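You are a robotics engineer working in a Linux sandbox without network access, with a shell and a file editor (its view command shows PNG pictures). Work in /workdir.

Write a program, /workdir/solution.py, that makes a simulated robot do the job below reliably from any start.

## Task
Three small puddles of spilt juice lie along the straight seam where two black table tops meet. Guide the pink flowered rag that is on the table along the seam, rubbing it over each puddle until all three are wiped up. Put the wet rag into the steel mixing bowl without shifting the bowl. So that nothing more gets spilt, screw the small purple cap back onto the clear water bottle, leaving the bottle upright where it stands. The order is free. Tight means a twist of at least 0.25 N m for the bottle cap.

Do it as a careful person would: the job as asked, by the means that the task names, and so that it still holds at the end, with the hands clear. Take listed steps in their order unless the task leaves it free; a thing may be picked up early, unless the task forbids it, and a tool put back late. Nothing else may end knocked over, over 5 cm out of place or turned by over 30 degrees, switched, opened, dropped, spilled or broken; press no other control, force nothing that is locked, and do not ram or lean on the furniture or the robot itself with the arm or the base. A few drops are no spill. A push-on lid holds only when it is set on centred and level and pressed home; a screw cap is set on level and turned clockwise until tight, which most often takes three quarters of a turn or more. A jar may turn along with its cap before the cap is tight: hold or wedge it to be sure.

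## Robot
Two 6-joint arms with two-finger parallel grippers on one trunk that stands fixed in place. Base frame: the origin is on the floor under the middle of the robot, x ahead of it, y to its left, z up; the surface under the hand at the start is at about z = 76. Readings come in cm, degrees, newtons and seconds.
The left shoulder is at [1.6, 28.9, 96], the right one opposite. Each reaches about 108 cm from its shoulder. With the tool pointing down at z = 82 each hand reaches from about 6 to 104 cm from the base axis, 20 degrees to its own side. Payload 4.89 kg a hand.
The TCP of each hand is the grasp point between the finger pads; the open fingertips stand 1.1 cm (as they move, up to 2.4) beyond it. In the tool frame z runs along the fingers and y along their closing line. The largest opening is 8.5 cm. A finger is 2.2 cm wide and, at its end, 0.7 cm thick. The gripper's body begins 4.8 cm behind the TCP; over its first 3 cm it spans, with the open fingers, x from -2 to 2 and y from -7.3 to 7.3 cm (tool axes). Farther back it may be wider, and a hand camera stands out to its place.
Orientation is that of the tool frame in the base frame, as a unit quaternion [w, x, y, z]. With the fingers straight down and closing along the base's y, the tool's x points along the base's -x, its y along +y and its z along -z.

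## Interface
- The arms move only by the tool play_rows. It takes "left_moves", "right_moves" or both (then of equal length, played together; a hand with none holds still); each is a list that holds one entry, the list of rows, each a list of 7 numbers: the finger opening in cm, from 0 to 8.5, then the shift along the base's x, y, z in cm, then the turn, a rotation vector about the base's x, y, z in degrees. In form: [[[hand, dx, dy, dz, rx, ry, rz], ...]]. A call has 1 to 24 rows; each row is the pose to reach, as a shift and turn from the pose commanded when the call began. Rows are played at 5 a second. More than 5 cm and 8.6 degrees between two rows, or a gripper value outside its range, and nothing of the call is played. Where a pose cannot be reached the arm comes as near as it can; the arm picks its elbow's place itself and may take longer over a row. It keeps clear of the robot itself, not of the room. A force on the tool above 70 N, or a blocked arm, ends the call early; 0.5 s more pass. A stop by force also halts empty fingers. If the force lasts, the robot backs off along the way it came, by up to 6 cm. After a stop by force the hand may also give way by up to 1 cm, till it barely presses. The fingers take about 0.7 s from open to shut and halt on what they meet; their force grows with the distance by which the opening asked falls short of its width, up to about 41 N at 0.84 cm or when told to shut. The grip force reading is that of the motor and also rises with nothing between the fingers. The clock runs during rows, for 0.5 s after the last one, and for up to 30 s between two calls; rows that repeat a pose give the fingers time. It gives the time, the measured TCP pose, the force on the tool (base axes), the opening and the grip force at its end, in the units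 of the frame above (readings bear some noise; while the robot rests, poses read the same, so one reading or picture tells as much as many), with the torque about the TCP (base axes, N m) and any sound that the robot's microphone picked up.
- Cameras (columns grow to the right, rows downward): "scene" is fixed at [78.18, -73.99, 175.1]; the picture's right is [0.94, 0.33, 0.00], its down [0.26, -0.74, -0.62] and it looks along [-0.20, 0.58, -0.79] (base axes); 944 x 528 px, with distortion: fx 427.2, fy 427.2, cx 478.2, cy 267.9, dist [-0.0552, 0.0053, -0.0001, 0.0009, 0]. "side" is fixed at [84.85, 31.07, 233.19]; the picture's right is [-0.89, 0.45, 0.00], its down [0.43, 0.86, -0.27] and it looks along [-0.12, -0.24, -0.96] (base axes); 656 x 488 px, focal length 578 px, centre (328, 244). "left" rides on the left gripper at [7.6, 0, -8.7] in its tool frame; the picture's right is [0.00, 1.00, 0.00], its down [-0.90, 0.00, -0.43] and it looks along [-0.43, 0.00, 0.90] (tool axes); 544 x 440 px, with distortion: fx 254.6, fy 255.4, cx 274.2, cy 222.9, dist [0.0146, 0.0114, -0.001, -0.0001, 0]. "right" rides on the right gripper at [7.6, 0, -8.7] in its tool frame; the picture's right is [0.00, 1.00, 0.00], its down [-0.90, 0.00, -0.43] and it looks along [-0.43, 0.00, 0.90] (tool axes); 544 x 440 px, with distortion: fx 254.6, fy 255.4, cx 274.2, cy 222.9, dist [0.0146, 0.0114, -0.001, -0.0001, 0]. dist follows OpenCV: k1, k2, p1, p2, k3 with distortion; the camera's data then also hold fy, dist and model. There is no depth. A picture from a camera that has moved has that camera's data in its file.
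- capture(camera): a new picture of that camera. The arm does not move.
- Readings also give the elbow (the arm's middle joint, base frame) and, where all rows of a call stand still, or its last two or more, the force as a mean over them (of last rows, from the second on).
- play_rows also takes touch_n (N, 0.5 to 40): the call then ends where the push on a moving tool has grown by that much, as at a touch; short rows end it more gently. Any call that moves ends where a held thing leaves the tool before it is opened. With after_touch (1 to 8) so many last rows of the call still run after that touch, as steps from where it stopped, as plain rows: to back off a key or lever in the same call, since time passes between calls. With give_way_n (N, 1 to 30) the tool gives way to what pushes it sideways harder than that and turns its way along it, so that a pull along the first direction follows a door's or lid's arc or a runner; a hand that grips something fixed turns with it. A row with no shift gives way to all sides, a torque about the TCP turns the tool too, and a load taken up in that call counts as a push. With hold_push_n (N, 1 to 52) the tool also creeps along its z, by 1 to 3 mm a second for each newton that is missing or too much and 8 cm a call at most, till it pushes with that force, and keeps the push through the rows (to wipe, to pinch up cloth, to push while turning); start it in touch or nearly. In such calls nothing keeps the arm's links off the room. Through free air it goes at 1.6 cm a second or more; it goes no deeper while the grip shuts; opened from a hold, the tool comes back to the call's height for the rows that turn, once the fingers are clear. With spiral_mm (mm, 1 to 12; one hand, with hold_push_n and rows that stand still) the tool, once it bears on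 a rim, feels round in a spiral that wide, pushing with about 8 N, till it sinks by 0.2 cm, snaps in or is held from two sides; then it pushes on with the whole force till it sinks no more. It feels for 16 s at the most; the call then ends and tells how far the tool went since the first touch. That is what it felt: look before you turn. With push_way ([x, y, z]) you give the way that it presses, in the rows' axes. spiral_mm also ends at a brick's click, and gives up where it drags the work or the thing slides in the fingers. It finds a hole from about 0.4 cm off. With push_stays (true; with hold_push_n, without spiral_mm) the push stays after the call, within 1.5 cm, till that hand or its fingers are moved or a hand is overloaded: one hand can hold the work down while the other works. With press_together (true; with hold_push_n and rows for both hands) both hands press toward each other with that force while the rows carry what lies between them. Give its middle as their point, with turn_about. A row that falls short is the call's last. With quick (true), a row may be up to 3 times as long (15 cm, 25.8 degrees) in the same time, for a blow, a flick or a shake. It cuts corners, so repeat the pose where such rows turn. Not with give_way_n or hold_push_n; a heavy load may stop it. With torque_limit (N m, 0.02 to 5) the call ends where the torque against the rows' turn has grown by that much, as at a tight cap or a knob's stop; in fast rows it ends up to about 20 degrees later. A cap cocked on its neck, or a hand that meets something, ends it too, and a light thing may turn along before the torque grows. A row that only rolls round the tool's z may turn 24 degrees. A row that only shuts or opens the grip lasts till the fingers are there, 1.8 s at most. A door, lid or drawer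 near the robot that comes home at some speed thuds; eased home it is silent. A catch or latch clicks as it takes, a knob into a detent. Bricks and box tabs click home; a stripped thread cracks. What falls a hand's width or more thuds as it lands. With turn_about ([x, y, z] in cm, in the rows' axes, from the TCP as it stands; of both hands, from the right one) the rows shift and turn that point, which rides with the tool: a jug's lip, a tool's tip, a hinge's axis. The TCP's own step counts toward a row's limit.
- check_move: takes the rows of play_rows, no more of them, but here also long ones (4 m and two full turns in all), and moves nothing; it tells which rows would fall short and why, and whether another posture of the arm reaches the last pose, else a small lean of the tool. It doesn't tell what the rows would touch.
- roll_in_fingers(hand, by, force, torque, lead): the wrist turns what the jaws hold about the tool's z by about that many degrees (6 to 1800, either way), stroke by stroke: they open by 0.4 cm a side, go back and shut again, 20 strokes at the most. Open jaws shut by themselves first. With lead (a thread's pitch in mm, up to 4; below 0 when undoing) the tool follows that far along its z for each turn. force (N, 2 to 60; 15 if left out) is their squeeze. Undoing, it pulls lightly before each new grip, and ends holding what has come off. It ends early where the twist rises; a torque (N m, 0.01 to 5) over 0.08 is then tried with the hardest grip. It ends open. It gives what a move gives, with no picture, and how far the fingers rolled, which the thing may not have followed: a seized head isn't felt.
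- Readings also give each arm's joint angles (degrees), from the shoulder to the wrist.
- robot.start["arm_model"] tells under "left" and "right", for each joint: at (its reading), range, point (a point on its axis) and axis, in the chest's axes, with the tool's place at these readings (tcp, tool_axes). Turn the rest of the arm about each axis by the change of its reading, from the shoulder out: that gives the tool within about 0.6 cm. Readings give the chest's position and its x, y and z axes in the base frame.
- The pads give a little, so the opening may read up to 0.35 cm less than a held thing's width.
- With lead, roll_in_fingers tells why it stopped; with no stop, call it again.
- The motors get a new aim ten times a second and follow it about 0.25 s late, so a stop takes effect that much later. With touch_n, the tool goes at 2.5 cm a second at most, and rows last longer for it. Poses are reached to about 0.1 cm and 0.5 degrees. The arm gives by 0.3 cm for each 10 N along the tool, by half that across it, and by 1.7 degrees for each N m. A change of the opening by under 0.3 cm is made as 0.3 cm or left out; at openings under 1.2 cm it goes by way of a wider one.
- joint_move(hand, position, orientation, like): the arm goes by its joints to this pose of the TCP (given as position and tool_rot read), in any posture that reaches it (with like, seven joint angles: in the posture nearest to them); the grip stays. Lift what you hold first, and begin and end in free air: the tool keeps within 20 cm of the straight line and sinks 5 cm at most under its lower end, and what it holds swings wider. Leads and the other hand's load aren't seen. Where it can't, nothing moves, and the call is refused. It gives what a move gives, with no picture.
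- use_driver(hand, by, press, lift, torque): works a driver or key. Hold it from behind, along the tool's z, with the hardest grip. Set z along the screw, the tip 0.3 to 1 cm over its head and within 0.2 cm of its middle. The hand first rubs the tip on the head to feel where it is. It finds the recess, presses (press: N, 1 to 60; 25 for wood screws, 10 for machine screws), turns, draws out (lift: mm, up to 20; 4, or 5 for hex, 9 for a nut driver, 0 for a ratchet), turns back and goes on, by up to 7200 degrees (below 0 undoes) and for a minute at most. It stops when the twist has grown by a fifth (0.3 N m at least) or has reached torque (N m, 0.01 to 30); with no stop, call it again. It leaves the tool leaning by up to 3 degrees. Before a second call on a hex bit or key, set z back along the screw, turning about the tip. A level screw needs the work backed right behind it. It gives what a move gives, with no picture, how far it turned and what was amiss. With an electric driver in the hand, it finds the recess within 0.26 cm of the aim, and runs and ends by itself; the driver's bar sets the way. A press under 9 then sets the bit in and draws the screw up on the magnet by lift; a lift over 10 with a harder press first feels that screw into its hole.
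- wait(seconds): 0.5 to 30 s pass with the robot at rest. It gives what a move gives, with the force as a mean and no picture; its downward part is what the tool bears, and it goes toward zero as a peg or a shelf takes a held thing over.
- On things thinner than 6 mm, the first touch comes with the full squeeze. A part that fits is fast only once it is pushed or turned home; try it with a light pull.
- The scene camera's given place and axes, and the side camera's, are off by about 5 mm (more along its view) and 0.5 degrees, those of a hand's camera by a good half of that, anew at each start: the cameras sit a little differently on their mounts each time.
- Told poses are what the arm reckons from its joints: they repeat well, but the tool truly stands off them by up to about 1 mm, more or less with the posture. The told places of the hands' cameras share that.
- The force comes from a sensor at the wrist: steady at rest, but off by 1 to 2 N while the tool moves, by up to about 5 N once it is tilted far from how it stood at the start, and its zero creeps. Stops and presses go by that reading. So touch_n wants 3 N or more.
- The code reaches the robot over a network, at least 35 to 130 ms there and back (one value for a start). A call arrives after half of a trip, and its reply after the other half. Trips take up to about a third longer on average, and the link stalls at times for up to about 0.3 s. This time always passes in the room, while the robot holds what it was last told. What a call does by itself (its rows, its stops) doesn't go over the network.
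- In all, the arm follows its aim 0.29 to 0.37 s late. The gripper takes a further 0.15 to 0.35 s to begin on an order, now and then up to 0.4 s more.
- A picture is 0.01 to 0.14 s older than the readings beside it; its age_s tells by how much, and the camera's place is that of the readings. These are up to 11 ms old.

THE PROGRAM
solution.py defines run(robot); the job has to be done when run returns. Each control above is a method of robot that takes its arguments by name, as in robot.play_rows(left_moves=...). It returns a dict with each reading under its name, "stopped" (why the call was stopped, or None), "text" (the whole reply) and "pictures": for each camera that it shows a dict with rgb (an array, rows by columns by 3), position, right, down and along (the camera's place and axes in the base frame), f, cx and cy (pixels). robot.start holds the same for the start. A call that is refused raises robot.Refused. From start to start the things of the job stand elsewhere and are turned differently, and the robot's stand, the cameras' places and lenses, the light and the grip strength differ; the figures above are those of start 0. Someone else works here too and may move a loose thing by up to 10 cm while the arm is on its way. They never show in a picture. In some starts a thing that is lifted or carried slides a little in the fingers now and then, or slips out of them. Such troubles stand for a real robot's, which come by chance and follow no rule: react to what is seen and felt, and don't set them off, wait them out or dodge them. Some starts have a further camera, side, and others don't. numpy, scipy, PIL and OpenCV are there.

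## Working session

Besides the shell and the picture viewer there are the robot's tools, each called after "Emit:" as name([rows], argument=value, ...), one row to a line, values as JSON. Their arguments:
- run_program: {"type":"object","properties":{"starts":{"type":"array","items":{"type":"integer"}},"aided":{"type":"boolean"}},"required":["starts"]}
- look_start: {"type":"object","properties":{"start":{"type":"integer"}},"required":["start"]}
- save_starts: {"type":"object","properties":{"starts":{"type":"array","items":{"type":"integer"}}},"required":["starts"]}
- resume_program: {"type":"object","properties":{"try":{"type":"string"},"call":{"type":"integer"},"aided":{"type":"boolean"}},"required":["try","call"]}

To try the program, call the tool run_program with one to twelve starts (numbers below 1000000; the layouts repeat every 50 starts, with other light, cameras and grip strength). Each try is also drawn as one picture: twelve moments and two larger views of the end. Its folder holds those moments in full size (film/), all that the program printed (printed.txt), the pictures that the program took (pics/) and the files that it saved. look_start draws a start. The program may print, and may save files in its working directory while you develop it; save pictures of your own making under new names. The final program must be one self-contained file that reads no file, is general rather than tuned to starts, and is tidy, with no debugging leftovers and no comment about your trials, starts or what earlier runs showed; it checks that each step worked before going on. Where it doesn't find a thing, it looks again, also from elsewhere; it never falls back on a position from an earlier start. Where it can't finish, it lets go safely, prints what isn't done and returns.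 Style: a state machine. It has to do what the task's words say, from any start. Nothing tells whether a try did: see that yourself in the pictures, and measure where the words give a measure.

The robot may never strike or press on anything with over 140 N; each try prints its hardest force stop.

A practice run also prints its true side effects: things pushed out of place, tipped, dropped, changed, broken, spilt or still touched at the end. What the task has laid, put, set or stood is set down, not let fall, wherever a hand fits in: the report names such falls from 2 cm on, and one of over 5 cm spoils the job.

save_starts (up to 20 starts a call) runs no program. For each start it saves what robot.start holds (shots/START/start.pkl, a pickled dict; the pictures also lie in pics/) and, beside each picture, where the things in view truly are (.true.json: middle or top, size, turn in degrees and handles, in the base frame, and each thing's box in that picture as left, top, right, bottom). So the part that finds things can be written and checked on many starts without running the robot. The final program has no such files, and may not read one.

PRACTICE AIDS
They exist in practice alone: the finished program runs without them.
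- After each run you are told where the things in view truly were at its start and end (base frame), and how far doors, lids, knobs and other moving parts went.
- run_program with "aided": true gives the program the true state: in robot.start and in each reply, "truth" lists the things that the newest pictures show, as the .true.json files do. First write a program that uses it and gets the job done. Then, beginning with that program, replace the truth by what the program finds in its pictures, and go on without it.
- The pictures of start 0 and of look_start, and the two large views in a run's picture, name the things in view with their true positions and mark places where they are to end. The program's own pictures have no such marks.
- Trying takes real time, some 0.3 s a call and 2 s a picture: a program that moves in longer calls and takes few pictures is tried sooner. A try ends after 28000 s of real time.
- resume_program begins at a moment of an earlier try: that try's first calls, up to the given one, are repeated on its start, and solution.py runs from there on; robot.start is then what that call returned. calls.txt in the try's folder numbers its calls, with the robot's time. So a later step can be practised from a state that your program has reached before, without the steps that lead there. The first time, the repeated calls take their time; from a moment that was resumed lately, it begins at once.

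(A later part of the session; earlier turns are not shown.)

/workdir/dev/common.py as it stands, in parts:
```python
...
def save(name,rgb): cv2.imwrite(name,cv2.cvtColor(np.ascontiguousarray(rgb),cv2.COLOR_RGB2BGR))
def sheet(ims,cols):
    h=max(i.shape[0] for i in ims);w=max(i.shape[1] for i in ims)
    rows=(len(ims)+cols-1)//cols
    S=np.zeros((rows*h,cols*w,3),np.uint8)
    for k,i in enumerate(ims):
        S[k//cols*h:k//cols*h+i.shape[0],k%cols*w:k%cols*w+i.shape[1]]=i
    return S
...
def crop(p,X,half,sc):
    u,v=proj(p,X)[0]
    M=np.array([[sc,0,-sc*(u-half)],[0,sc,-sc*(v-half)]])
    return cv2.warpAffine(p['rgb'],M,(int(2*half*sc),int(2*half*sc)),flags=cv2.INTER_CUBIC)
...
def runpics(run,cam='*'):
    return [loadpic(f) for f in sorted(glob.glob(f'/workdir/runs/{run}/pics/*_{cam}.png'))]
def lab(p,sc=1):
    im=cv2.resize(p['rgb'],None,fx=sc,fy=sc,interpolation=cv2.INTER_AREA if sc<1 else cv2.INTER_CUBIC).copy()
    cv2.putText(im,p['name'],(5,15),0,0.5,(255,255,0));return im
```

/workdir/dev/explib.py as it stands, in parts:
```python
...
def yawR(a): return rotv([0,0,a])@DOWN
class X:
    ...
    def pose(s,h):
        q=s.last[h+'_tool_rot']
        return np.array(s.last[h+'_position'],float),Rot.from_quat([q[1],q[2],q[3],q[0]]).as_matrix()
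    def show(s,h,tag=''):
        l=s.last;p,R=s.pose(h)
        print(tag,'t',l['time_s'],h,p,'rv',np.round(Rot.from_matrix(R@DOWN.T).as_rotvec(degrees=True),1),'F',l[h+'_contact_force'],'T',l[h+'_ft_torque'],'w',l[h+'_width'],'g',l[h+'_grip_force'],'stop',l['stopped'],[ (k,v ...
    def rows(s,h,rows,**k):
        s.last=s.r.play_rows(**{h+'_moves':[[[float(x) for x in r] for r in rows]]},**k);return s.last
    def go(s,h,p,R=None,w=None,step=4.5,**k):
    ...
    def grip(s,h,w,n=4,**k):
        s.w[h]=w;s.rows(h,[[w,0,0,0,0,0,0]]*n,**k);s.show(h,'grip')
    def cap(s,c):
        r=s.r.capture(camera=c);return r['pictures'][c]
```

View /workdir/dev/a.png

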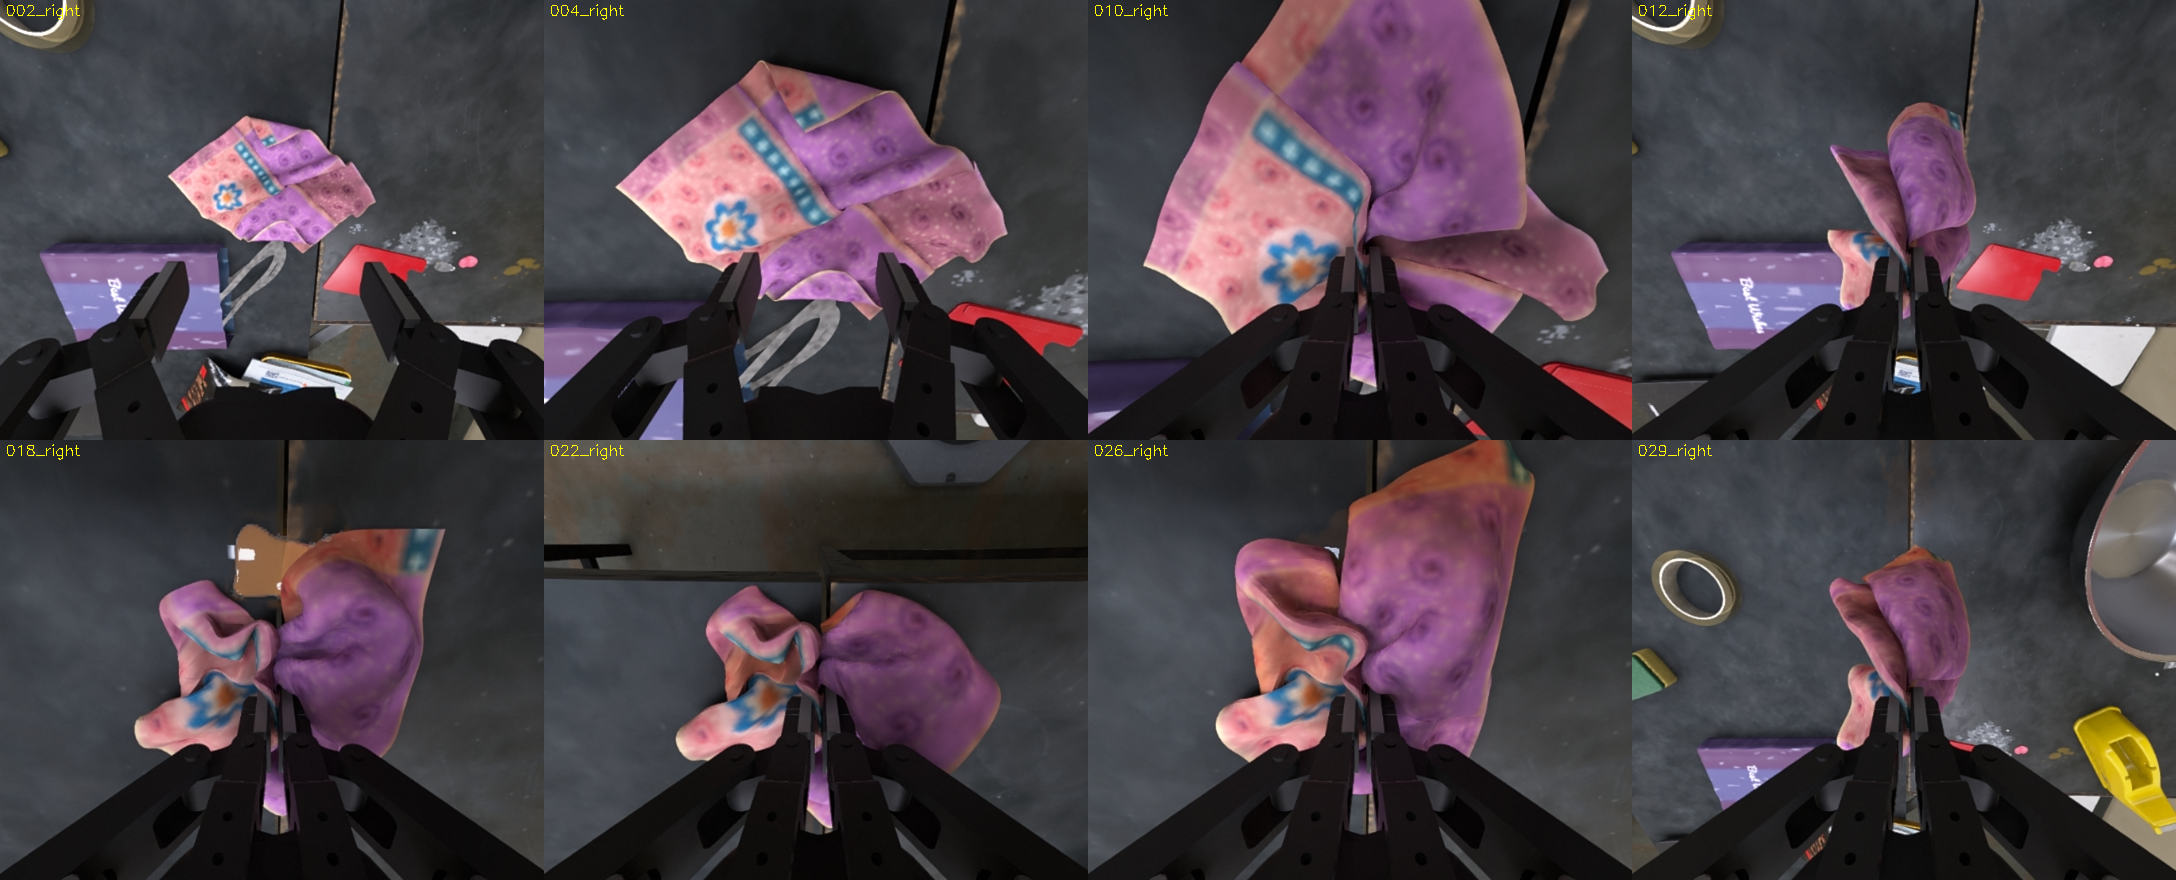

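View /workdir/dev/b.png

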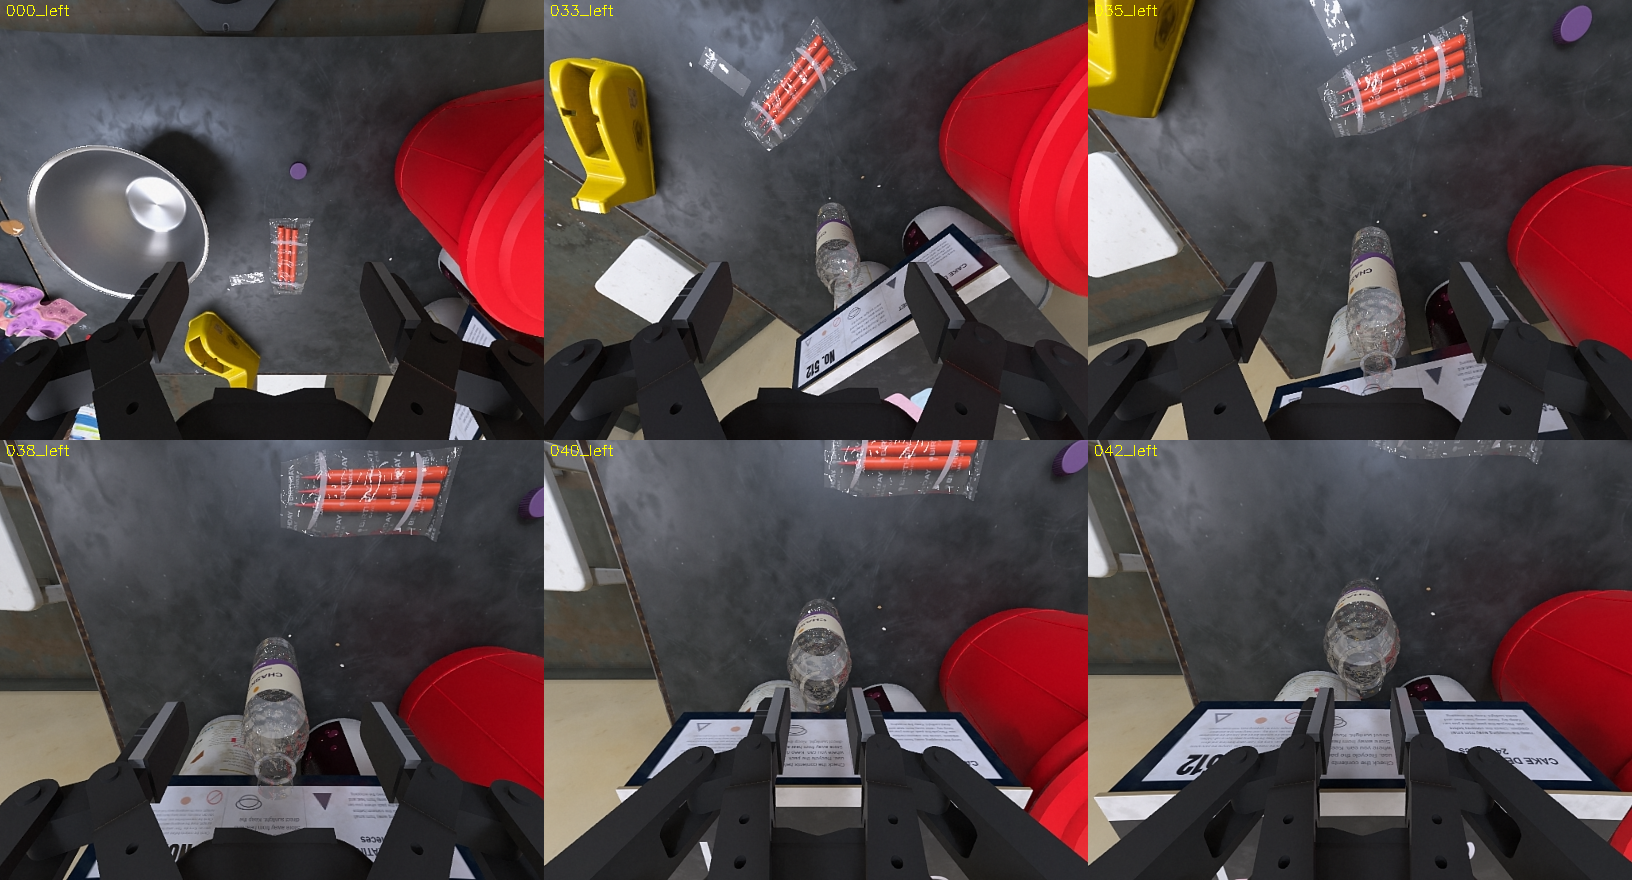

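```bash
cd /workdir/dev && python3 -c "
from common import *
R={p['name']:p for p in runpics('005_start1')}
def g(im): return (255*np.clip(im/255.*1.8,0,1)).astype(np.uint8)
ims=[g(crop(R[n],[58,-35.5,76],h,270/h)) for n,h in (('030_scene',70),('031_side',70),('029_right',110))]
ims+=[crop(R[n],[87.2,41.1,z],90,3) for n,z in (('035_left',92),('038_left',93),('042_left',95))]
save('a.png',sheet(ims,3))
"
```

```text
(no output)
```

View /workdir/dev/a.png

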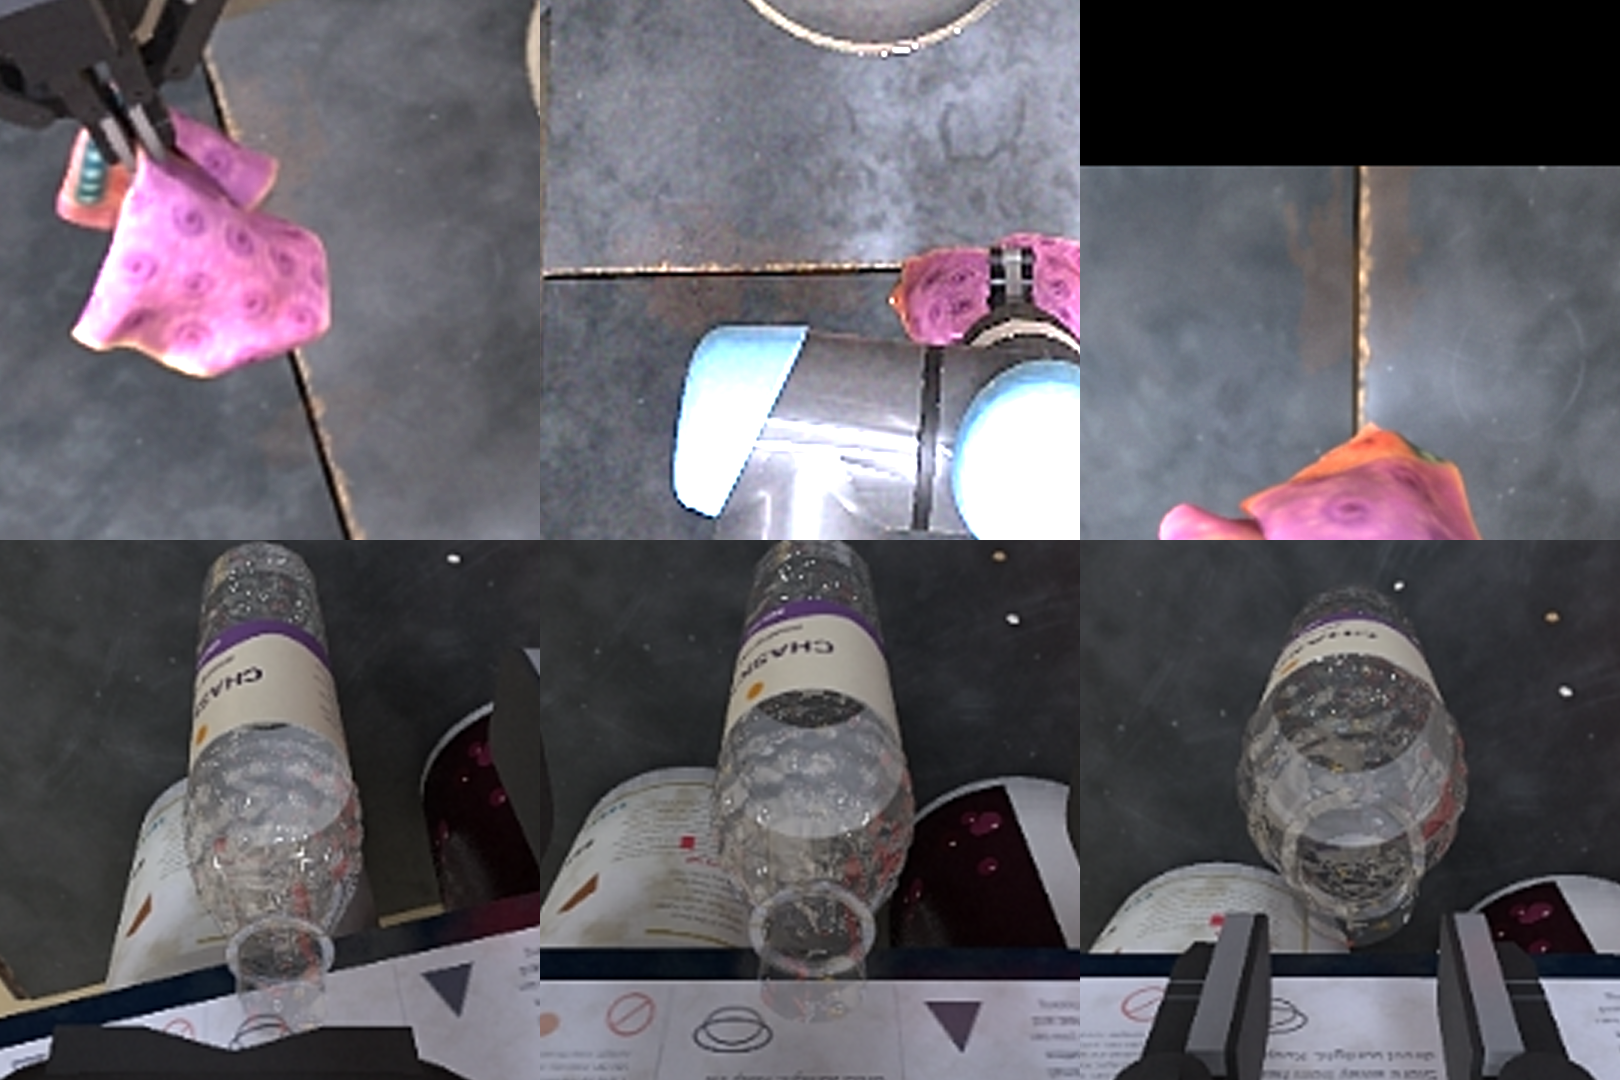

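```bash
cd /workdir/dev && cat > e2.py <<'EOF'
def truth(x,name):
    for t in x.last.get('truth',[]):
        if t['name']==name: return t
def run(robot):
    x=X(robot)
    x.go('left',[35,35,125],yawR(0))
    x.go('right',[57,22,98],yawR(45),w=5);x.cap('right')
    x.go('right',[57,22,86]);x.cap('right')
    x.go('right',[57,22,80],yawR(90));x.cap('right')
    x.go('right',[57,22,77],touch_n=3,step=.4)
    x.go('right',[57,22,78.45]);x.cap('right')
    x.grip('right',2.6);x.cap('right')
    x.go('right',[57,22,82]);x.cap('right')
    x.go('right',[46,12,82])
    x.go('right',[46,12,78.5])
    x.grip('right',5)
    x.go('right',[46,12,100])
    x.go('right',[50,-35,110],yawR(0))
    x.go('left',[46,12,120],yawR(0),w=5)
    for z,a in ((100,0),(100,90),(100,150),(92,150),(92,60),(92,-30),(83,-30),(83,45),(83,120)):
        x.go('left',[46,12,z],yawR(a));r=robot.capture(camera='left')
    print(r.get('truth'))
    x.go('left',[46,12,80],yawR(90));x.cap('left')
    x.go('left',[46,12,78.45]);x.cap('left')
    x.grip('left',0);x.cap('left')
    x.go('left',[46,12,110]);x.cap('left')
    x.go('left',[75,20,110])
    x.go('left',[87.2,30,103]);x.cap('left')
    x.go('left',[87.2,36,103]);x.cap('left')
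    for a in (90,135,170,45,0,90):
        x.go('left',[87.2,41.1,103],yawR(a));x.cap('left')
    x.go('left',[87.2,41.1,102.3],yawR(120));x.cap('left')
    x.go('left',[87.2,41.1,100],touch_n=3,step=.15);x.cap('left');x.cap('scene')
    x.grip('left',0,hold_push_n=8)
    for k in range(6):
        for j in range(3):
            x.rows('left',[[0,0,0,0,0,0,-5*(i+1)] for i in range(4)],hold_push_n=10,torque_limit=0.4);x.show('left','turn')
        print(robot.capture(camera='left').get('truth'))
        if x.last['stopped']: break
        x.grip('left',3.9)
        x.go('left',x.pose('left')[0],yawR(120))
        x.grip('left',0)
    x.cap('scene')
EOF
cat explib.py e2.py > ../solution.py
```

```text
(no output)
```

Emit:
run_program(starts=[1], aided=true)

```text
start 1: the program ran to its end; ended at 146 s after 112 calls; force stops 0; side effects: bottle is still touched; picture: runs/006_start1/film.png
truly, at the start (base frame, cm): spare flowered rag middle [91.3, -42.1, 76.7], its own corners [[92.7, -27.9, 76.1], [85.5, -42.9, 76.2], [89.2, -55.9, 76.2], [94.5, -40.6, 78.5]], 41% lying open; steel mixing bowl middle [63.9, -5.5, 82.2], turned -90.0 degrees; water bottle middle [87.2, 41.1, 87.8], turned 38.0 degrees; bucket lid middle [55.6, 50.3, 103.8], turned 90.0 degrees; bottle cap middle [57.0, 22.0, 76.7], turned 90.0 degrees; red bucket middle [55.6, 50.3, 88.8], turned 90.0 degrees; birthday candle pack middle [76.7, 20.8, 76.9], turned 90.0 degrees
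truly, at the end (base frame, cm): spare flowered rag middle [91.3, -42.1, 76.7], its own corners [[92.7, -27.9, 76.1], [85.5, -42.9, 76.2], [89.2, -55.9, 76.2], [94.5, -40.6, 78.5]], 41% lying open; steel mixing bowl middle [63.9, -5.5, 82.2], turned -90.0 degrees; water bottle middle [87.2, 41.2, 87.8], turned -143.0 degrees; bottle cap middle [87.2, 41.2, 99.2], turned 125.0 degrees; decorating set carton middle [86.9, 59.8, 98.5], turned 90.0 degrees; carton lid middle [86.9, 59.6, 103.3], turned to -0.0 degrees (shut 0.0, open 115.0); glaze pail lid middle [94.2, 59.5, 93.6], turned 32.0 degrees; berry filling pail lid middle [75.3, 60.2, 93.6], turned 82.0 degrees; glaze pail middle [94.2, 59.5, 84.6], turned 32.0 degrees; glaze pail handle middle [95.6, 65.0, 88.2], turned to -0.0 degrees (shut 0.0, open 236.0); berry filling pail middle [75.3, 60.2, 84.6], turned 82.0 degrees; birthday candle pack middle [76.7, 20.8, 76.9], turned 90.0 degrees; bucket lid middle [55.6, 50.3, 103.8], turned 90.0 degrees; red bucket middle [55.6, 50.3, 88.8], turned 90.0 degrees; torn wrapper middle [82.1, 11.3, 76.0], its own corners [[84.1, 7.7, 76.0], [82.9, 15.4, 76.0], [80.1, 15.0, 76.1], [81.3, 7.3, 76.0]], 100% lying open; tape dispenser middle [101.9, 4.9, 81.1], turned 124.0 degrees
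truly, parts that move: carton lid turns from 0 (shut) to 115 (open) degrees: -0 at the start, -0 to -0 on the way, -0 at the end; glaze pail handle turns from 0 (shut) to 236 (open) degrees: -0 at the start, -0 to -0 on the way, -0 at the end
op_z': [76.0, 99.5]}, {'name': 'bottle cap', 'centre': [87.2, 41.1, 99.2], 'size': [3.1, 3.0, 1.4], 'yaw': 122.0, 'tilt': 0, 'foot_top_z': [98.5, 99.9]}, {'name': 'decorating set carton', 'centre': [86.9, 59.8, 98.5], 'size': [27.0, 29.0, 9.2], 'yaw': 90.0, 'tilt': 0, 'foot_top_z': [93.9, 103.1]}, {'name': 'carton lid', 'centre': [86.9, 59.6, 103.3], 'handles': [[86.9, 46.0, 103.3]], 'moves': 'turns', 'axis': [-1.0, 0.0, 0.0], 'pivot': [86.9, 73.3, 103.3], 'now': -0.0, 'shut_open': [0.0, 115.0]}, {'name': 'glaze pail lid', 'centre': [94.2, 59.5, 93.6], 'size': [17.4, 17.4, 0.7], 'yaw': 32.0, 'tilt': 0, 'foot_top_z': [93.2, 93.9]}, {'name': 'berry filling pail lid', 'centre': [75.3, 60.2, 93.6], 'size': [17.4, 17.4, 0.7], 'yaw': 82.0, 'tilt': 0, 'foot_top_z': [93.2, 93.9]}, {'name': 'glaze pail', 'centre': [94.2, 59.5, 84.6], 'size': [16.6, 16.2, 17.2], 'yaw': 32.0, 'tilt': 0, 'foot_top_z': [76.0, 93.2]}, {'name': 'glaze pail handle', 'centre': [95.6, 65.0, 88.2], 'moves': 'turns', 'axis': [0.97, -0.24, 0.0], 'pivot': [94.2, 59.5, 91.2], 'now': -0.0, 'shut_open': [0.0, 236.0]}, {'name': 'berry filling pail', 'centre': [75.3, 60.2, 84.6], 'size': [16.6, 16.2, 17.2], 'yaw': 82.0, 'tilt': 0, 'foot_top_z': [76.0, 93.2]}, {'name': 'birthday candle pack', 'centre': [76.7, 20.8, 76.9], 'size': [8.2, 19.6, 1.8], 'yaw': 90.0, 'tilt': 0, 'foot_top_z': [76.0, 77.7]}, {'name': 'bucket lid', 'centre': [55.6, 50.3, 103.8], 'size': [28.6, 28.6, 4.3], 'yaw': 90.0, 'tilt': 0, 'foot_top_z': [101.6, 105.9], 'handles': [[55.6, 50.3, 105.4]]}, {'name':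 'red bucket', 'centre': [55.6, 50.3, 88.8], 'size': [26.8, 26.1, 25.5], 'yaw': 90.0, 'tilt': 0, 'foot_top_z': [76.0, 101.5]}, {'name': 'torn wrapper', 'centre': [82.1, 11.3, 76.0], 'corners': [[80.1, 15.0, 76.1], [81.3, 7.3, 76.0], [84.1, 7.7, 76.0], [82.9, 15.4, 76.0]], 'top_z': 76.1, 'own_corners': [[84.1, 7.7, 76.0], [82.9, 15.4, 76.0], [80.1, 15.0, 76.1], [81.3, 7.3, 76.0]], 'lies_open': 1.0}, {'name': 'tape dispenser', 'centre': [101.9, 4.9, 81.1], 'size': [8.1, 20.7, 10.2], 'yaw': 124.0, 'tilt': 0, 'foot_top_z': [76.0, 86.1]}]
grip t 141.4 left [87.19 41.07 99.06] rv [ 0.  0. 60.] F [-0.4, -0.2, 0.2] T [0.03, -0.08, 0.0] w 3.92 g 0.0 stop None []
go t 143.7 left [87.16 41.06 98.47] rv [1.000e-01 1.000e-01 1.203e+02] F [-0.5, 0.3, 1.4] T [-0.02, -0.11, 0.01] w 3.92 g 0.5 stop None []
grip t 145.8 left [87.23 41.05 98.86] rv [ 3.000e-01 -1.000e-01  1.201e+02] F [0.3, -0.1, 7.5] T [0.0, 0.07, -0.02] w 3.29 g 26.2 stop None []
```

```bash
cd /workdir/runs/006_start1 && python3 - <<'EOF'
import ast
for l in open('printed.txt'):
    if l.startswith('[{'):
        print('   TRUTH',[(t['name'],t['centre'],t['yaw'],t['tilt']) for t in ast.literal_eval(l) if 'bottle' in t['name']])
    else: print(l[:200].rstrip().replace(' stop None []',''))
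EOF
cd /workdir/dev; python3 -c "
from common import *
P=runpics('006_start1','right')[1:]+runpics('006_start1','left')[1:]
print(len(P))
save('a.png',sheet([lab(p,.6) for p in P[:36]],6))
"
```

```text
go t 2.1 left [ 34.96  34.97 124.97] rv [-0.1 -0.2  0. ] F [-0.1, -0.5, 0.3] T [0.07, -0.02, 0.0] w 8.51 g 0.1
go t 5.4 right [56.98 22.02 97.97] rv [-0.1  0.  44.9] F [0.6, -0.6, 0.6] T [0.06, 0.07, 0.01] w 5.03 g 0.0
go t 6.7 right [57.   21.99 86.04] rv [-0.1  0.  44.9] F [0.3, -0.4, 0.8] T [0.03, 0.03, 0.02] w 5.0 g 0.1
go t 8.7 right [56.98 21.98 80.05] rv [ 0.1 -0.3 90.2] F [0.5, -0.6, 0.7] T [0.07, 0.04, -0.01] w 5.03 g 0.0
go t 10.8 right [57.02 21.98 78.01] rv [ 0.1 -0.1 90. ] F [0.7, 0.2, 0.9] T [-0.02, 0.07, 0.01] w 5.03 g 0.2 stop stopped in row 8 (right hand): the force on the tool changed by as much as was asked;
go t 11.7 right [56.99 21.98 78.39] rv [ 0.1 -0.4 90. ] F [0.1, -0.2, 0.1] T [0.03, 0.03, -0.03] w 5.03 g 0.0
grip t 13.6 right [56.99 21.98 78.4 ] rv [ 0.1 -0.4 90. ] F [0.2, -0.3, 0.2] T [0.04, 0.04, -0.03] w 3.03 g 17.5
go t 14.6 right [57.01 22.06 82.05] rv [ 0.1 -0.4 90. ] F [0.4, -0.4, 0.0] T [0.04, 0.05, 0.01] w 3.03 g 17.6
go t 16.1 right [46.03 11.95 82.  ] rv [ 0.1 -0.4 90. ] F [0.2, -0.2, -0.1] T [0.0, 0.0, -0.01] w 3.03 g 18.0
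go t 17.0 right [45.99 12.03 78.48] rv [ 0.1 -0.3 90. ] F [0.5, -0.1, -0.1] T [0.01, 0.05, 0.01] w 3.03 g 17.7
grip t 18.9 right [45.98 12.01 78.47] rv [ 0.1 -0.3 90. ] F [0.4, -0.2, -0.3] T [0.03, 0.05, 0.02] w 4.96 g 0.0
go t 20.6 right [ 45.97  12.01 100.01] rv [ 0.1 -0.4 90. ] F [0.3, -0.3, -0.6] T [0.01, 0.02, 0.03] w 5.0 g 0.0
go t 23.7 right [ 49.97 -34.98 109.99] rv [0.5 0.3 0.2] F [0.5, 0.0, 0.0] T [-0.03, 0.08, 0.01] w 5.0 g 0.0
go t 25.6 left [ 45.97  11.97 119.99] rv [0.2 0.1 0. ] F [-0.1, -0.5, 0.1] T [0.07, -0.03, 0.0] w 5.03 g 0.0
go t 27.3 left [ 46.06  12.03 100.03] rv [0.  0.1 0. ] F [0.0, 0.2, 0.5] T [-0.03, -0.02, 0.01] w 5.03 g 0.1
go t 30.5 left [45.99 12.03 99.97] rv [ 0.1 -0.3 90. ] F [0.0, -0.1, 0.7] T [0.02, -0.02, 0.0] w 5.03 g 0.0
go t 32.9 left [45.99 11.98 99.99] rv [  0.2  -0.2 149.9] F [-0.3, -0.1, 0.8] T [0.02, -0.06, 0.01] w 5.03 g 0.1
go t 34.0 left [46.01 12.   92.04] rv [  0.   -0.2 150.3] F [-0.5, -0.3, 0.5] T [0.03, -0.1, 0.02] w 5.03 g 0.1
go t 37.2 left [45.96 12.02 91.99] rv [-0.2  0.2 59.8] F [0.3, -0.1, 0.0] T [0.0, 0.03, 0.0] w 5.03 g 0.1
go t 40.4 left [46.03 11.99 92.  ] rv [  0.    0.  -30.1] F [0.6, -0.5, 0.7] T [0.06, 0.05, -0.01] w 5.03 g 0.0
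go t 41.8 left [46.03 11.99 83.  ] rv [  0.    0.1 -30.1] F [0.1, -0.2, 0.6] T [0.02, 0.01, 0.0] w 5.03 g 0.1
go t 44.5 left [46.03 11.99 83.  ] rv [ 0.4  0.  45. ] F [0.1, -0.2, 0.5] T [0.02, 0.0, 0.01] w 5.03 g 0.0
go t 47.3 left [45.94 12.02 82.96] rv [-3.000e-01 -1.000e-01  1.203e+02] F [0.3, 0.4, 0.7] T [-0.05, 0.02, 0.0] w 5.03 g 0.1
   TRUTH [('water bottle', [87.2, 41.1, 87.8], 38.0, 0), ('bottle cap', [46.0, 12.0, 76.7], 90.0, 0)]
go t 48.8 left [45.96 12.   80.01] rv [ 0.1  0.  89.8] F [0.4, -0.5, 0.1] T [0.06, 0.03, 0.02] w 5.03 g 0.0
go t 49.8 left [46.01 11.99 78.46] rv [ 0.3 -0.1 89.8] F [-0.1, -0.5, 0.5] T [0.08, -0.04, 0.02] w 5.03 g 0.0
grip t 51.7 left [46.   11.99 78.46] rv [ 0.3 -0.1 89.8] F [-0.1, -0.4, 0.4] T [0.06, -0.04, 0.02] w 3.03 g 29.3
go t 54.1 left [ 45.96  12.01 110.03] rv [ 0.3 -0.1 89.8] F [0.1, -0.3, 0.0] T [0.02, 0.0, -0.01] w 3.03 g 29.9
go t 56.3 left [ 75.06  20.02 109.96] rv [ 0.1  0.  89.8] F [0.3, -0.6, 0.4] T [0.09, 0.02, 0.01] w 3.03 g 29.9
go t 57.8 left [ 87.17  29.96 103.03] rv [ 0.1  0.  89.8] F [-0.3, 0.2, 0.7] T [-0.04, -0.07, 0.0] w 3.03 g 30.0
go t 58.9 left [ 87.23  36.05 103.02] rv [ 0.1  0.  89.8] F [-0.3, -0.3, 0.2] T [0.04, -0.07, 0.0] w 3.03 g 29.7
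go t 60.1 left [ 87.24  41.03 102.97] rv [ 0.1  0.  89.8] F [0.0, 0.1, 0.3] T [-0.02, -0.02, 0.01] w 3.03 g 30.2
go t 62.0 left [ 87.18  41.17 102.95] rv [3.00e-01 1.00e-01 1.35e+02] F [0.6, -0.6, 0.3] T [0.09, 0.07, 0.0] w 3.03 g 29.5
go t 63.8 left [ 87.23  41.08 102.98] rv [ -0.2  -0.3 170.2] F [0.3, 0.3, 0.5] T [-0.05, 0.02, 0.0] w 3.03 g 29.6
go t 67.7 left [ 87.17  41.07 103.05] rv [ 0.   0.1 45. ] F [-0.4, -0.4, 0.6] T [0.05, -0.08, 0.0] w 3.03 g 29.5
go t 69.7 left [ 87.22  41.15 102.98] rv [-0.1  0.1  0.1] F [-0.3, -0.1, 1.0] T [0.01, -0.06, 0.0] w 3.03 g 29.5
go t 72.8 left [ 87.2   41.09 103.04] rv [ 0.3 -0.1 89.9] F [0.3, -0.2, 0.5] T [0.01, 0.01, -0.01] w 3.03 g 29.3
go t 74.4 left [ 87.19  41.07 102.3 ] rv [  0.    0.  119.9] F [0.0, 0.3, 1.1] T [-0.06, 0.01, 0.01] w 3.03 g 29.9
go t 77.2 left [ 87.19  41.06 101.16] rv [  0.    0.  119.9] F [0.2, 0.0, 1.1] T [-0.01, -0.02, 0.01] w 3.03 g 30.0 stop stopped in row 11 (left hand): the force on the tool changed by as much as was
grip t 78.9 left [ 87.2   41.06 101.16] rv [-3.000e-01 -1.000e-01  1.199e+02] F [0.6, 0.1, 7.5] T [0.0, 0.05, 0.01] w 3.03 g 30.0
turn t 80.3 left [ 87.2   41.04 101.13] rv [ -0.3  -0.4 100. ] F [0.0, 0.1, 9.6] T [-0.02, 0.09, 0.05] w 3.03 g 30.0
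turn t 81.8 left [ 87.18  41.07 101.11] rv [-0.1 -0.2 80.2] F [0.0, -0.2, 9.7] T [0.02, 0.03, 0.04] w 3.03 g 30.0
turn t 83.3 left [ 87.23  41.03 101.11] rv [ 0.  -0.1 60.1] F [-0.3, -0.3, 11.6] T [0.08, -0.05, 0.04] w 3.03 g 29.3
   TRUTH [('water bottle', [87.3, 41.1, 87.8], 37.0, 0), ('bottle cap', [87.3, 41.1, 99.4], 60.0, 0)]
grip t 85.8 left [ 87.22  41.03 101.12] rv [ 0.  -0.1 60.1] F [-0.5, -0.6, 0.2] T [0.08, -0.09, 0.01] w 3.96 g 0.1
go t 88.1 left [ 87.2   41.09 100.55] rv [1.000e-01 1.000e-01 1.197e+02] F [0.0, -1.0, 0.3] T [0.15, -0.02, 0.0] w 3.96 g 0.1
grip t 90.2 left [ 87.2   41.09 100.57] rv [  0.    0.  119.7] F [0.0, -1.1, 0.9] T [0.17, -0.04, -0.01] w 3.07 g 29.5
turn t 91.7 left [ 87.23  41.07 100.54] rv [ -0.1  -0.1 100. ] F [0.4, 0.4, 8.8] T [-0.05, 0.14, 0.04] w 3.07 g 29.6
turn t 93.2 left [ 87.23  41.08 100.53] rv [-0.2 -0.2 80. ] F [-0.6, -0.5, 9.2] T [-0.01, 0.05, 0.04] w 3.07 g 29.9
turn t 94.7 left [ 87.2   41.05 100.51] rv [-0.1 -0.4 60.3] F [0.6, -0.1, 10.4] T [-0.03, 0.14, 0.05] w 3.07 g 30.0
   TRUTH [('water bottle', [87.2, 41.0, 87.8], 34.0, 0), ('bottle cap', [87.2, 41.0, 99.3], 1.0, 0)]
grip t 97.0 left [ 87.19  41.05 100.53] rv [ 0.  -0.1 60.1] F [0.0, -0.1, 0.2] T [0.01, -0.01, 0.01] w 3.96 g 0.0
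go t 99.3 left [87.22 41.06 99.92] rv [-1.000e-01  3.000e-01  1.197e+02] F [0.3, 0.1, 0.3] T [-0.01, 0.02, 0.0] w 3.96 g 0.0
grip t 101.2 left [87.22 41.05 99.93] rv [-1.000e-01  3.000e-01  1.197e+02] F [0.0, -0.3, 0.8] T [0.04, -0.01, 0.0] w 3.07 g 29.7
turn t 102.7 left [87.22 41.06 99.91] rv [ -0.4   0.  100. ] F [0.1, 0.3, 8.8] T [-0.03, 0.09, 0.03] w 3.07 g 29.6
turn t 104.2 left [87.24 41.04 99.89] rv [ 0.   0.  79.9] F [-0.4, 0.0, 8.8] T [-0.06, -0.13, 0.04] w 3.07 g 29.9
turn t 105.7 left [87.24 41.06 99.87] rv [-0.2  0.  59.9] F [0.3, -0.2, 9.6] T [-0.03, 0.03, 0.05] w 3.07 g 29.3
   TRUTH [('water bottle', [87.2, 41.0, 87.8], 32.0, 0), ('bottle cap', [87.2, 41.0, 99.2], -59.0, 0)]
grip t 108.1 left [87.24 41.07 99.88] rv [-0.2  0.1 59.8] F [-0.2, -0.4, 0.8] T [0.05, -0.05, 0.01] w 3.96 g 0.1
go t 110.4 left [87.21 41.09 99.32] rv [  0.    0.3 119.7] F [-0.4, -0.3, 0.5] T [0.06, -0.07, 0.0] w 3.96 g 0.1
grip t 112.5 left [87.19 41.1  99.38] rv [  0.    0.3 119.7] F [-0.2, -0.9, 2.6] T [0.1, -0.02, 0.0] w 3.0 g 29.8
turn t 114.1 left [87.21 41.08 99.37] rv [ -0.3   0.  100.2] F [0.9, -0.7, 10.0] T [-0.03, 0.1, 0.06] w 3.0 g 30.0
turn t 115.5 left [87.21 41.1  99.37] rv [-0.1  0.1 80. ] F [0.0, 0.4, 10.7] T [-0.16, 0.19, 0.06] w 3.0 g 29.5
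turn t 117.0 left [87.17 41.07 99.37] rv [ 0.   0.  60.1] F [0.0, -0.4, 9.9] T [0.04, 0.14, 0.08] w 3.0 g 30.0
   TRUTH [('water bottle', [87.1, 41.0, 87.8], -27.0, 0), ('bottle cap', [87.1, 40.9, 99.2], -119.0, 0)]
grip t 119.2 left [87.16 41.07 99.38] rv [ 0.   0.1 60. ] F [0.3, 0.0, 0.5] T [-0.01, 0.03, 0.0] w 3.92 g 0.0
go t 121.5 left [87.17 41.06 98.78] rv [0.000e+00 1.000e-01 1.198e+02] F [0.1, -0.1, 0.6] T [0.02, -0.01, 0.01] w 3.92 g 0.0
grip t 123.4 left [87.16 41.08 99.16] rv [0.000e+00 1.000e-01 1.198e+02] F [-0.5, 0.3, 6.9] T [-0.03, 0.08, -0.01] w 3.07 g 29.3
turn t 124.9 left [87.21 41.06 99.15] rv [ -0.3   0.  100.1] F [0.6, -1.2, 10.4] T [-0.08, -0.11, 0.08] w 3.07 g 29.4
turn t 126.4 left [87.21 41.06 99.15] rv [-0.1  0.1 80.2] F [-0.6, -1.1, 10.7] T [-0.01, 0.13, 0.09] w 3.07 g 30.2
turn t 127.9 left [87.21 41.11 99.15] rv [ 0.   0.  60.1] F [-0.4, -0.6, 11.1] T [0.0, 0.2, 0.08] w 3.07 g 29.8
   TRUTH [('water bottle', [87.2, 41.1, 87.8], -90.0, 0), ('bottle cap', [87.2, 41.1, 99.2], 178.0, 0)]
grip t 130.3 left [87.2  41.11 99.17] rv [ 0.   0.  59.9] F [-0.1, -0.1, 0.3] T [0.01, -0.02, 0.0] w 3.92 g 0.1
go t 132.6 left [87.18 41.1  98.6 ] rv [1.0e-01 3.0e-01 1.2e+02] F [-0.1, 0.0, 0.2] T [0.0, -0.04, 0.01] w 3.92 g 0.1
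grip t 134.5 left [87.21 41.11 99.05] rv [-1.000e-01  0.000e+00  1.199e+02] F [-0.2, -0.2, 7.7] T [-0.01, -0.01, 0.01] w 3.07 g 29.7
turn t 136.0 left [87.21 41.13 99.04] rv [0.000e+00 1.000e-01 1.001e+02] F [-1.4, -0.1, 11.0] T [-0.04, 0.08, 0.09] w 3.07 g 29.6
turn t 137.5 left [87.2  41.1  99.05] rv [ 0.   0.1 80.2] F [-0.1, -0.5, 11.2] T [0.0, 0.19, 0.1] w 3.07 g 30.0
turn t 139.0 left [87.2  41.07 99.05] rv [ 0.   0.  60.3] F [-0.8, -0.2, 10.4] T [-0.02, 0.11, 0.09] w 3.07 g 29.9
   TRUTH [('water bottle', [87.2, 41.1, 87.8], -146.0, 0), ('bottle cap', [87.2, 41.1, 99.2], 122.0, 0)]
grip t 141.4 left [87.19 41.07 99.06] rv [ 0.  0. 60.] F [-0.4, -0.2, 0.2] T [0.03, -0.08, 0.0] w 3.92 g 0.0
go t 143.7 left [87.16 41.06 98.47] rv [1.000e-01 1.000e-01 1.203e+02] F [-0.5, 0.3, 1.4] T [-0.02, -0.11, 0.01] w 3.92 g 0.5
grip t 145.8 left [87.23 41.05 98.86] rv [ 3.000e-01 -1.000e-01  1.201e+02] F [0.3, -0.1, 7.5] T [0.0, 0.07, -0.02] w 3.29 g 26.2
35
```

View /workdir/dev/a.png

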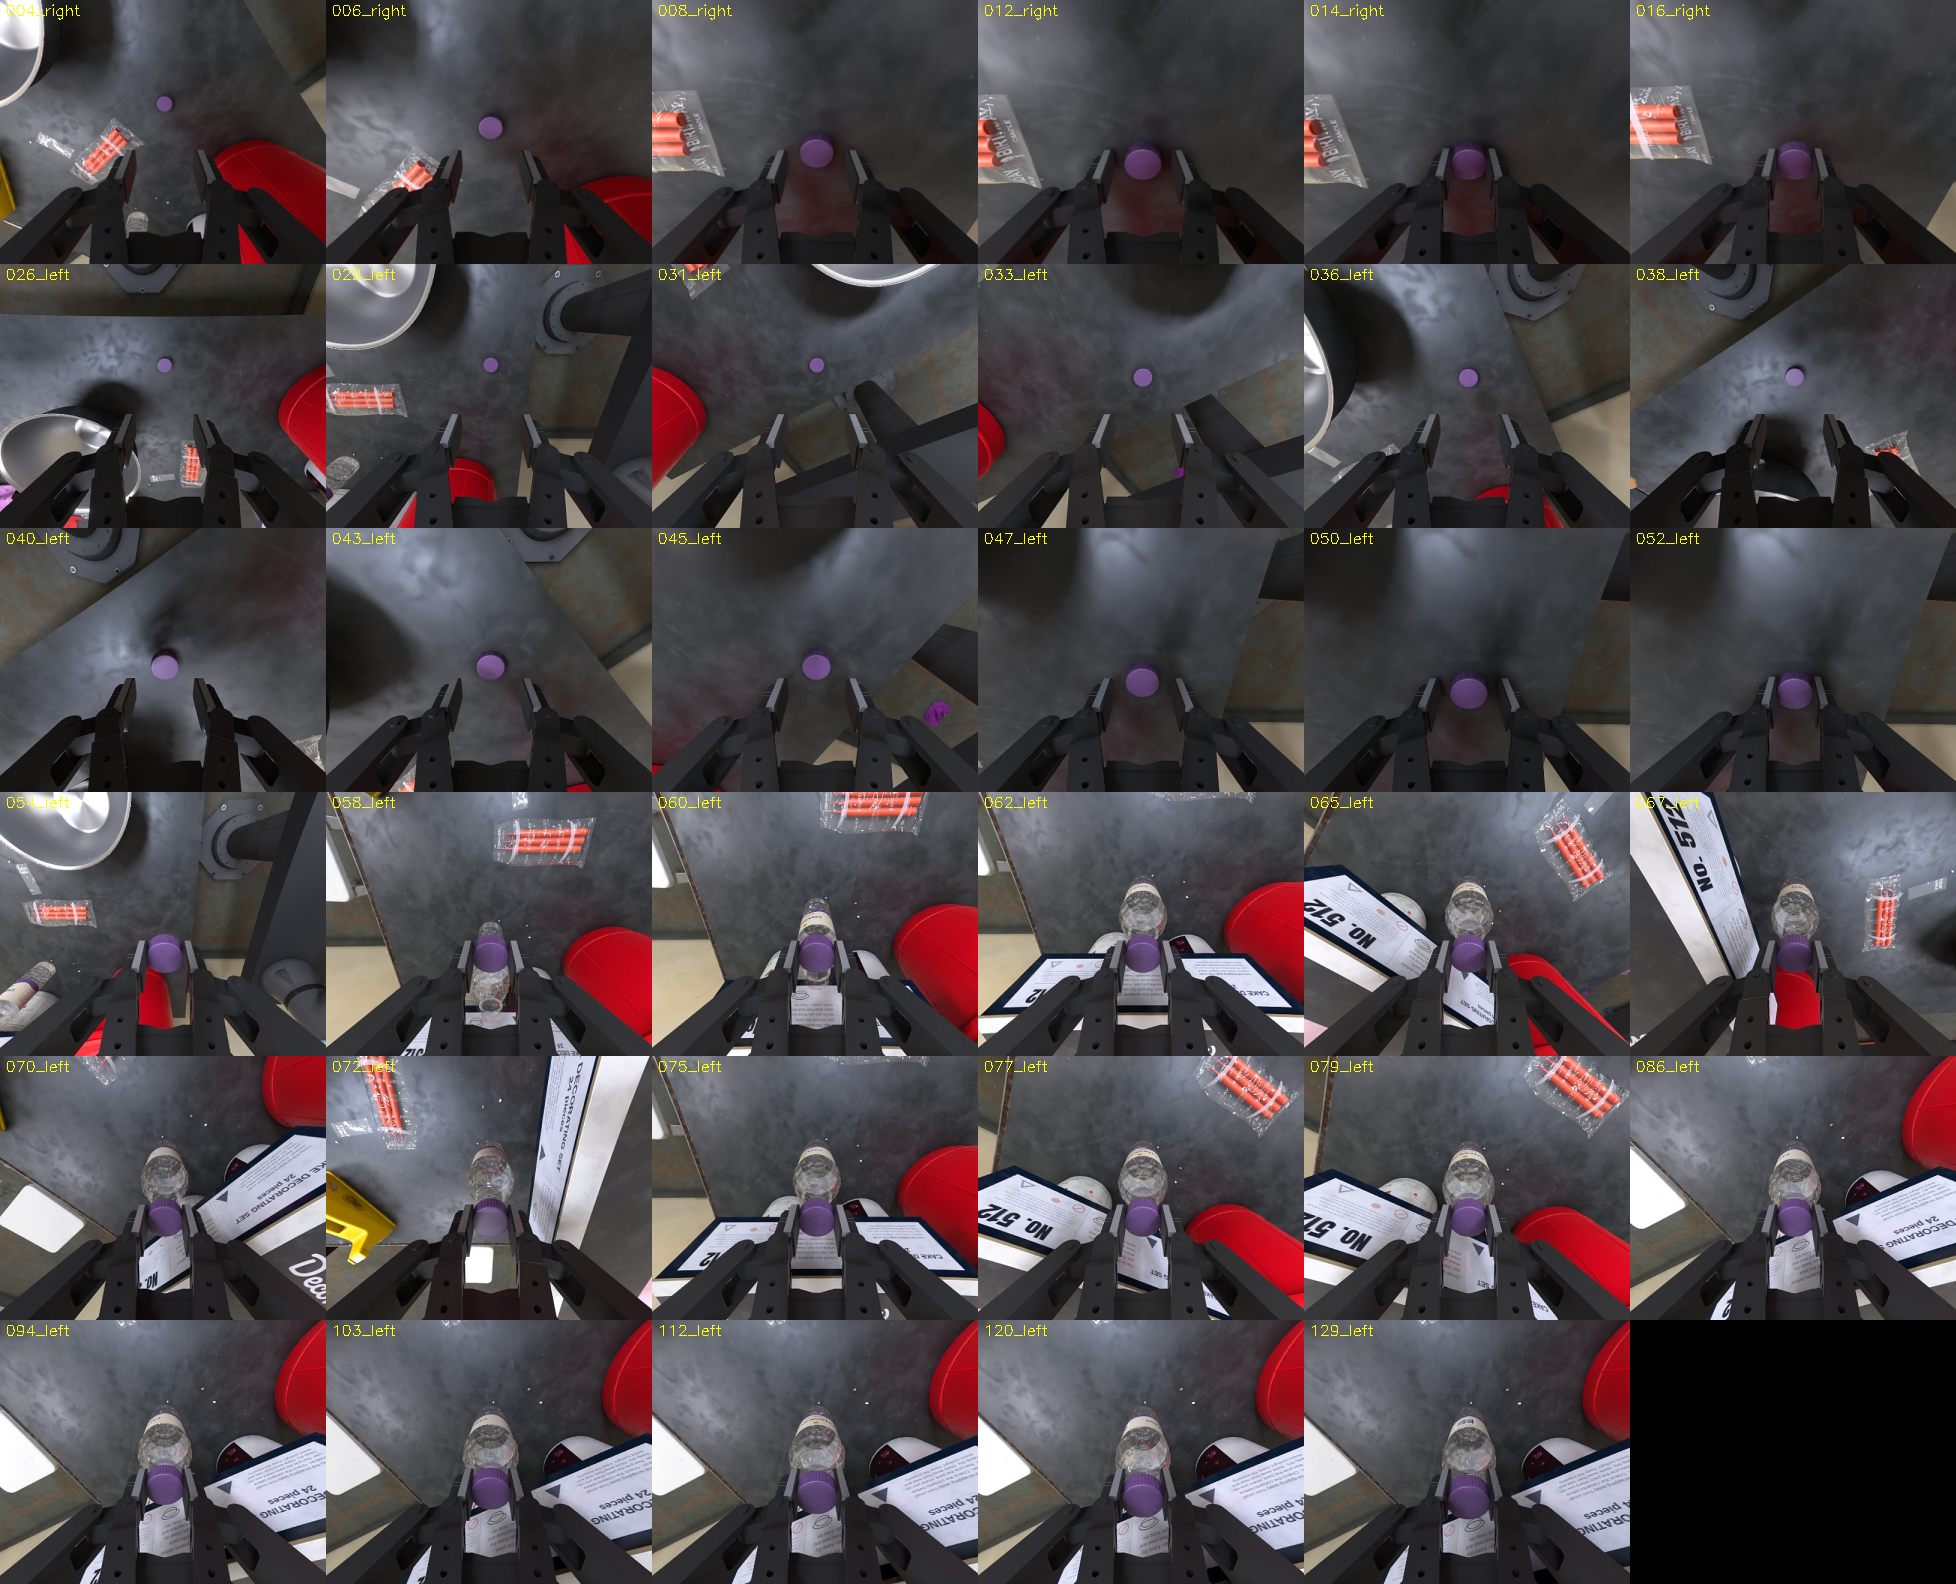

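```bash
cd /workdir/dev && awk '$2>76 && $2<113' ../runs/006_start1/calls.txt | tr '\n' ';'; cat > e3.py <<'EOF'
def tr(robot):
    print('   TRUTH',[(t['name'],t['centre'],t['yaw'],t['tilt']) for t in robot.capture(camera='left')['truth'] if 'bottle' in t['name']])
def run(robot):
    x=X(robot);x.w['left']=3.9
    x.rows('left',[[3.9,0,0,1.0,0,0,0]]);x.show('left')
    x.go('left',[87.22,41.06,100.9],yawR(120));x.go('left',[87.22,41.06,100.9],yawR(120))
    x.grip('left',0)
    for f in (10,20,30,40,48):
        x.grip('left',0,n=8,hold_push_n=f)
    x.grip('left',0,n=15,hold_push_n=48)
    tr(robot)
    for j in range(10):
        x.rows('left',[[0,0,0,0,0,0,-2*(i+1)] for i in range(3)],hold_push_n=48,torque_limit=0.6);x.show('left','turn')
        tr(robot)
EOF
cat explib.py e3.py > ../solution.py
```

```text
66 77.2 s play_rows;67 77.3 s capture;68 77.3 s capture;69 78.9 s play_rows;70 80.3 s play_rows;71 81.8 s play_rows;72 83.3 s play_rows;73 83.4 s capture;74 85.8 s play_rows;75 88.1 s play_rows;76 90.2 s play_rows;77 91.7 s play_rows;78 93.2 s play_rows;79 94.7 s play_rows;80 94.7 s capture;81 97.0 s play_rows;82 99.3 s play_rows;83 101.2 s play_rows;84 102.7 s play_rows;85 104.2 s play_rows;86 105.7 s play_rows;87 105.8 s capture;88 108.1 s play_rows;89 110.4 s play_rows;90 112.5 s play_rows;
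```

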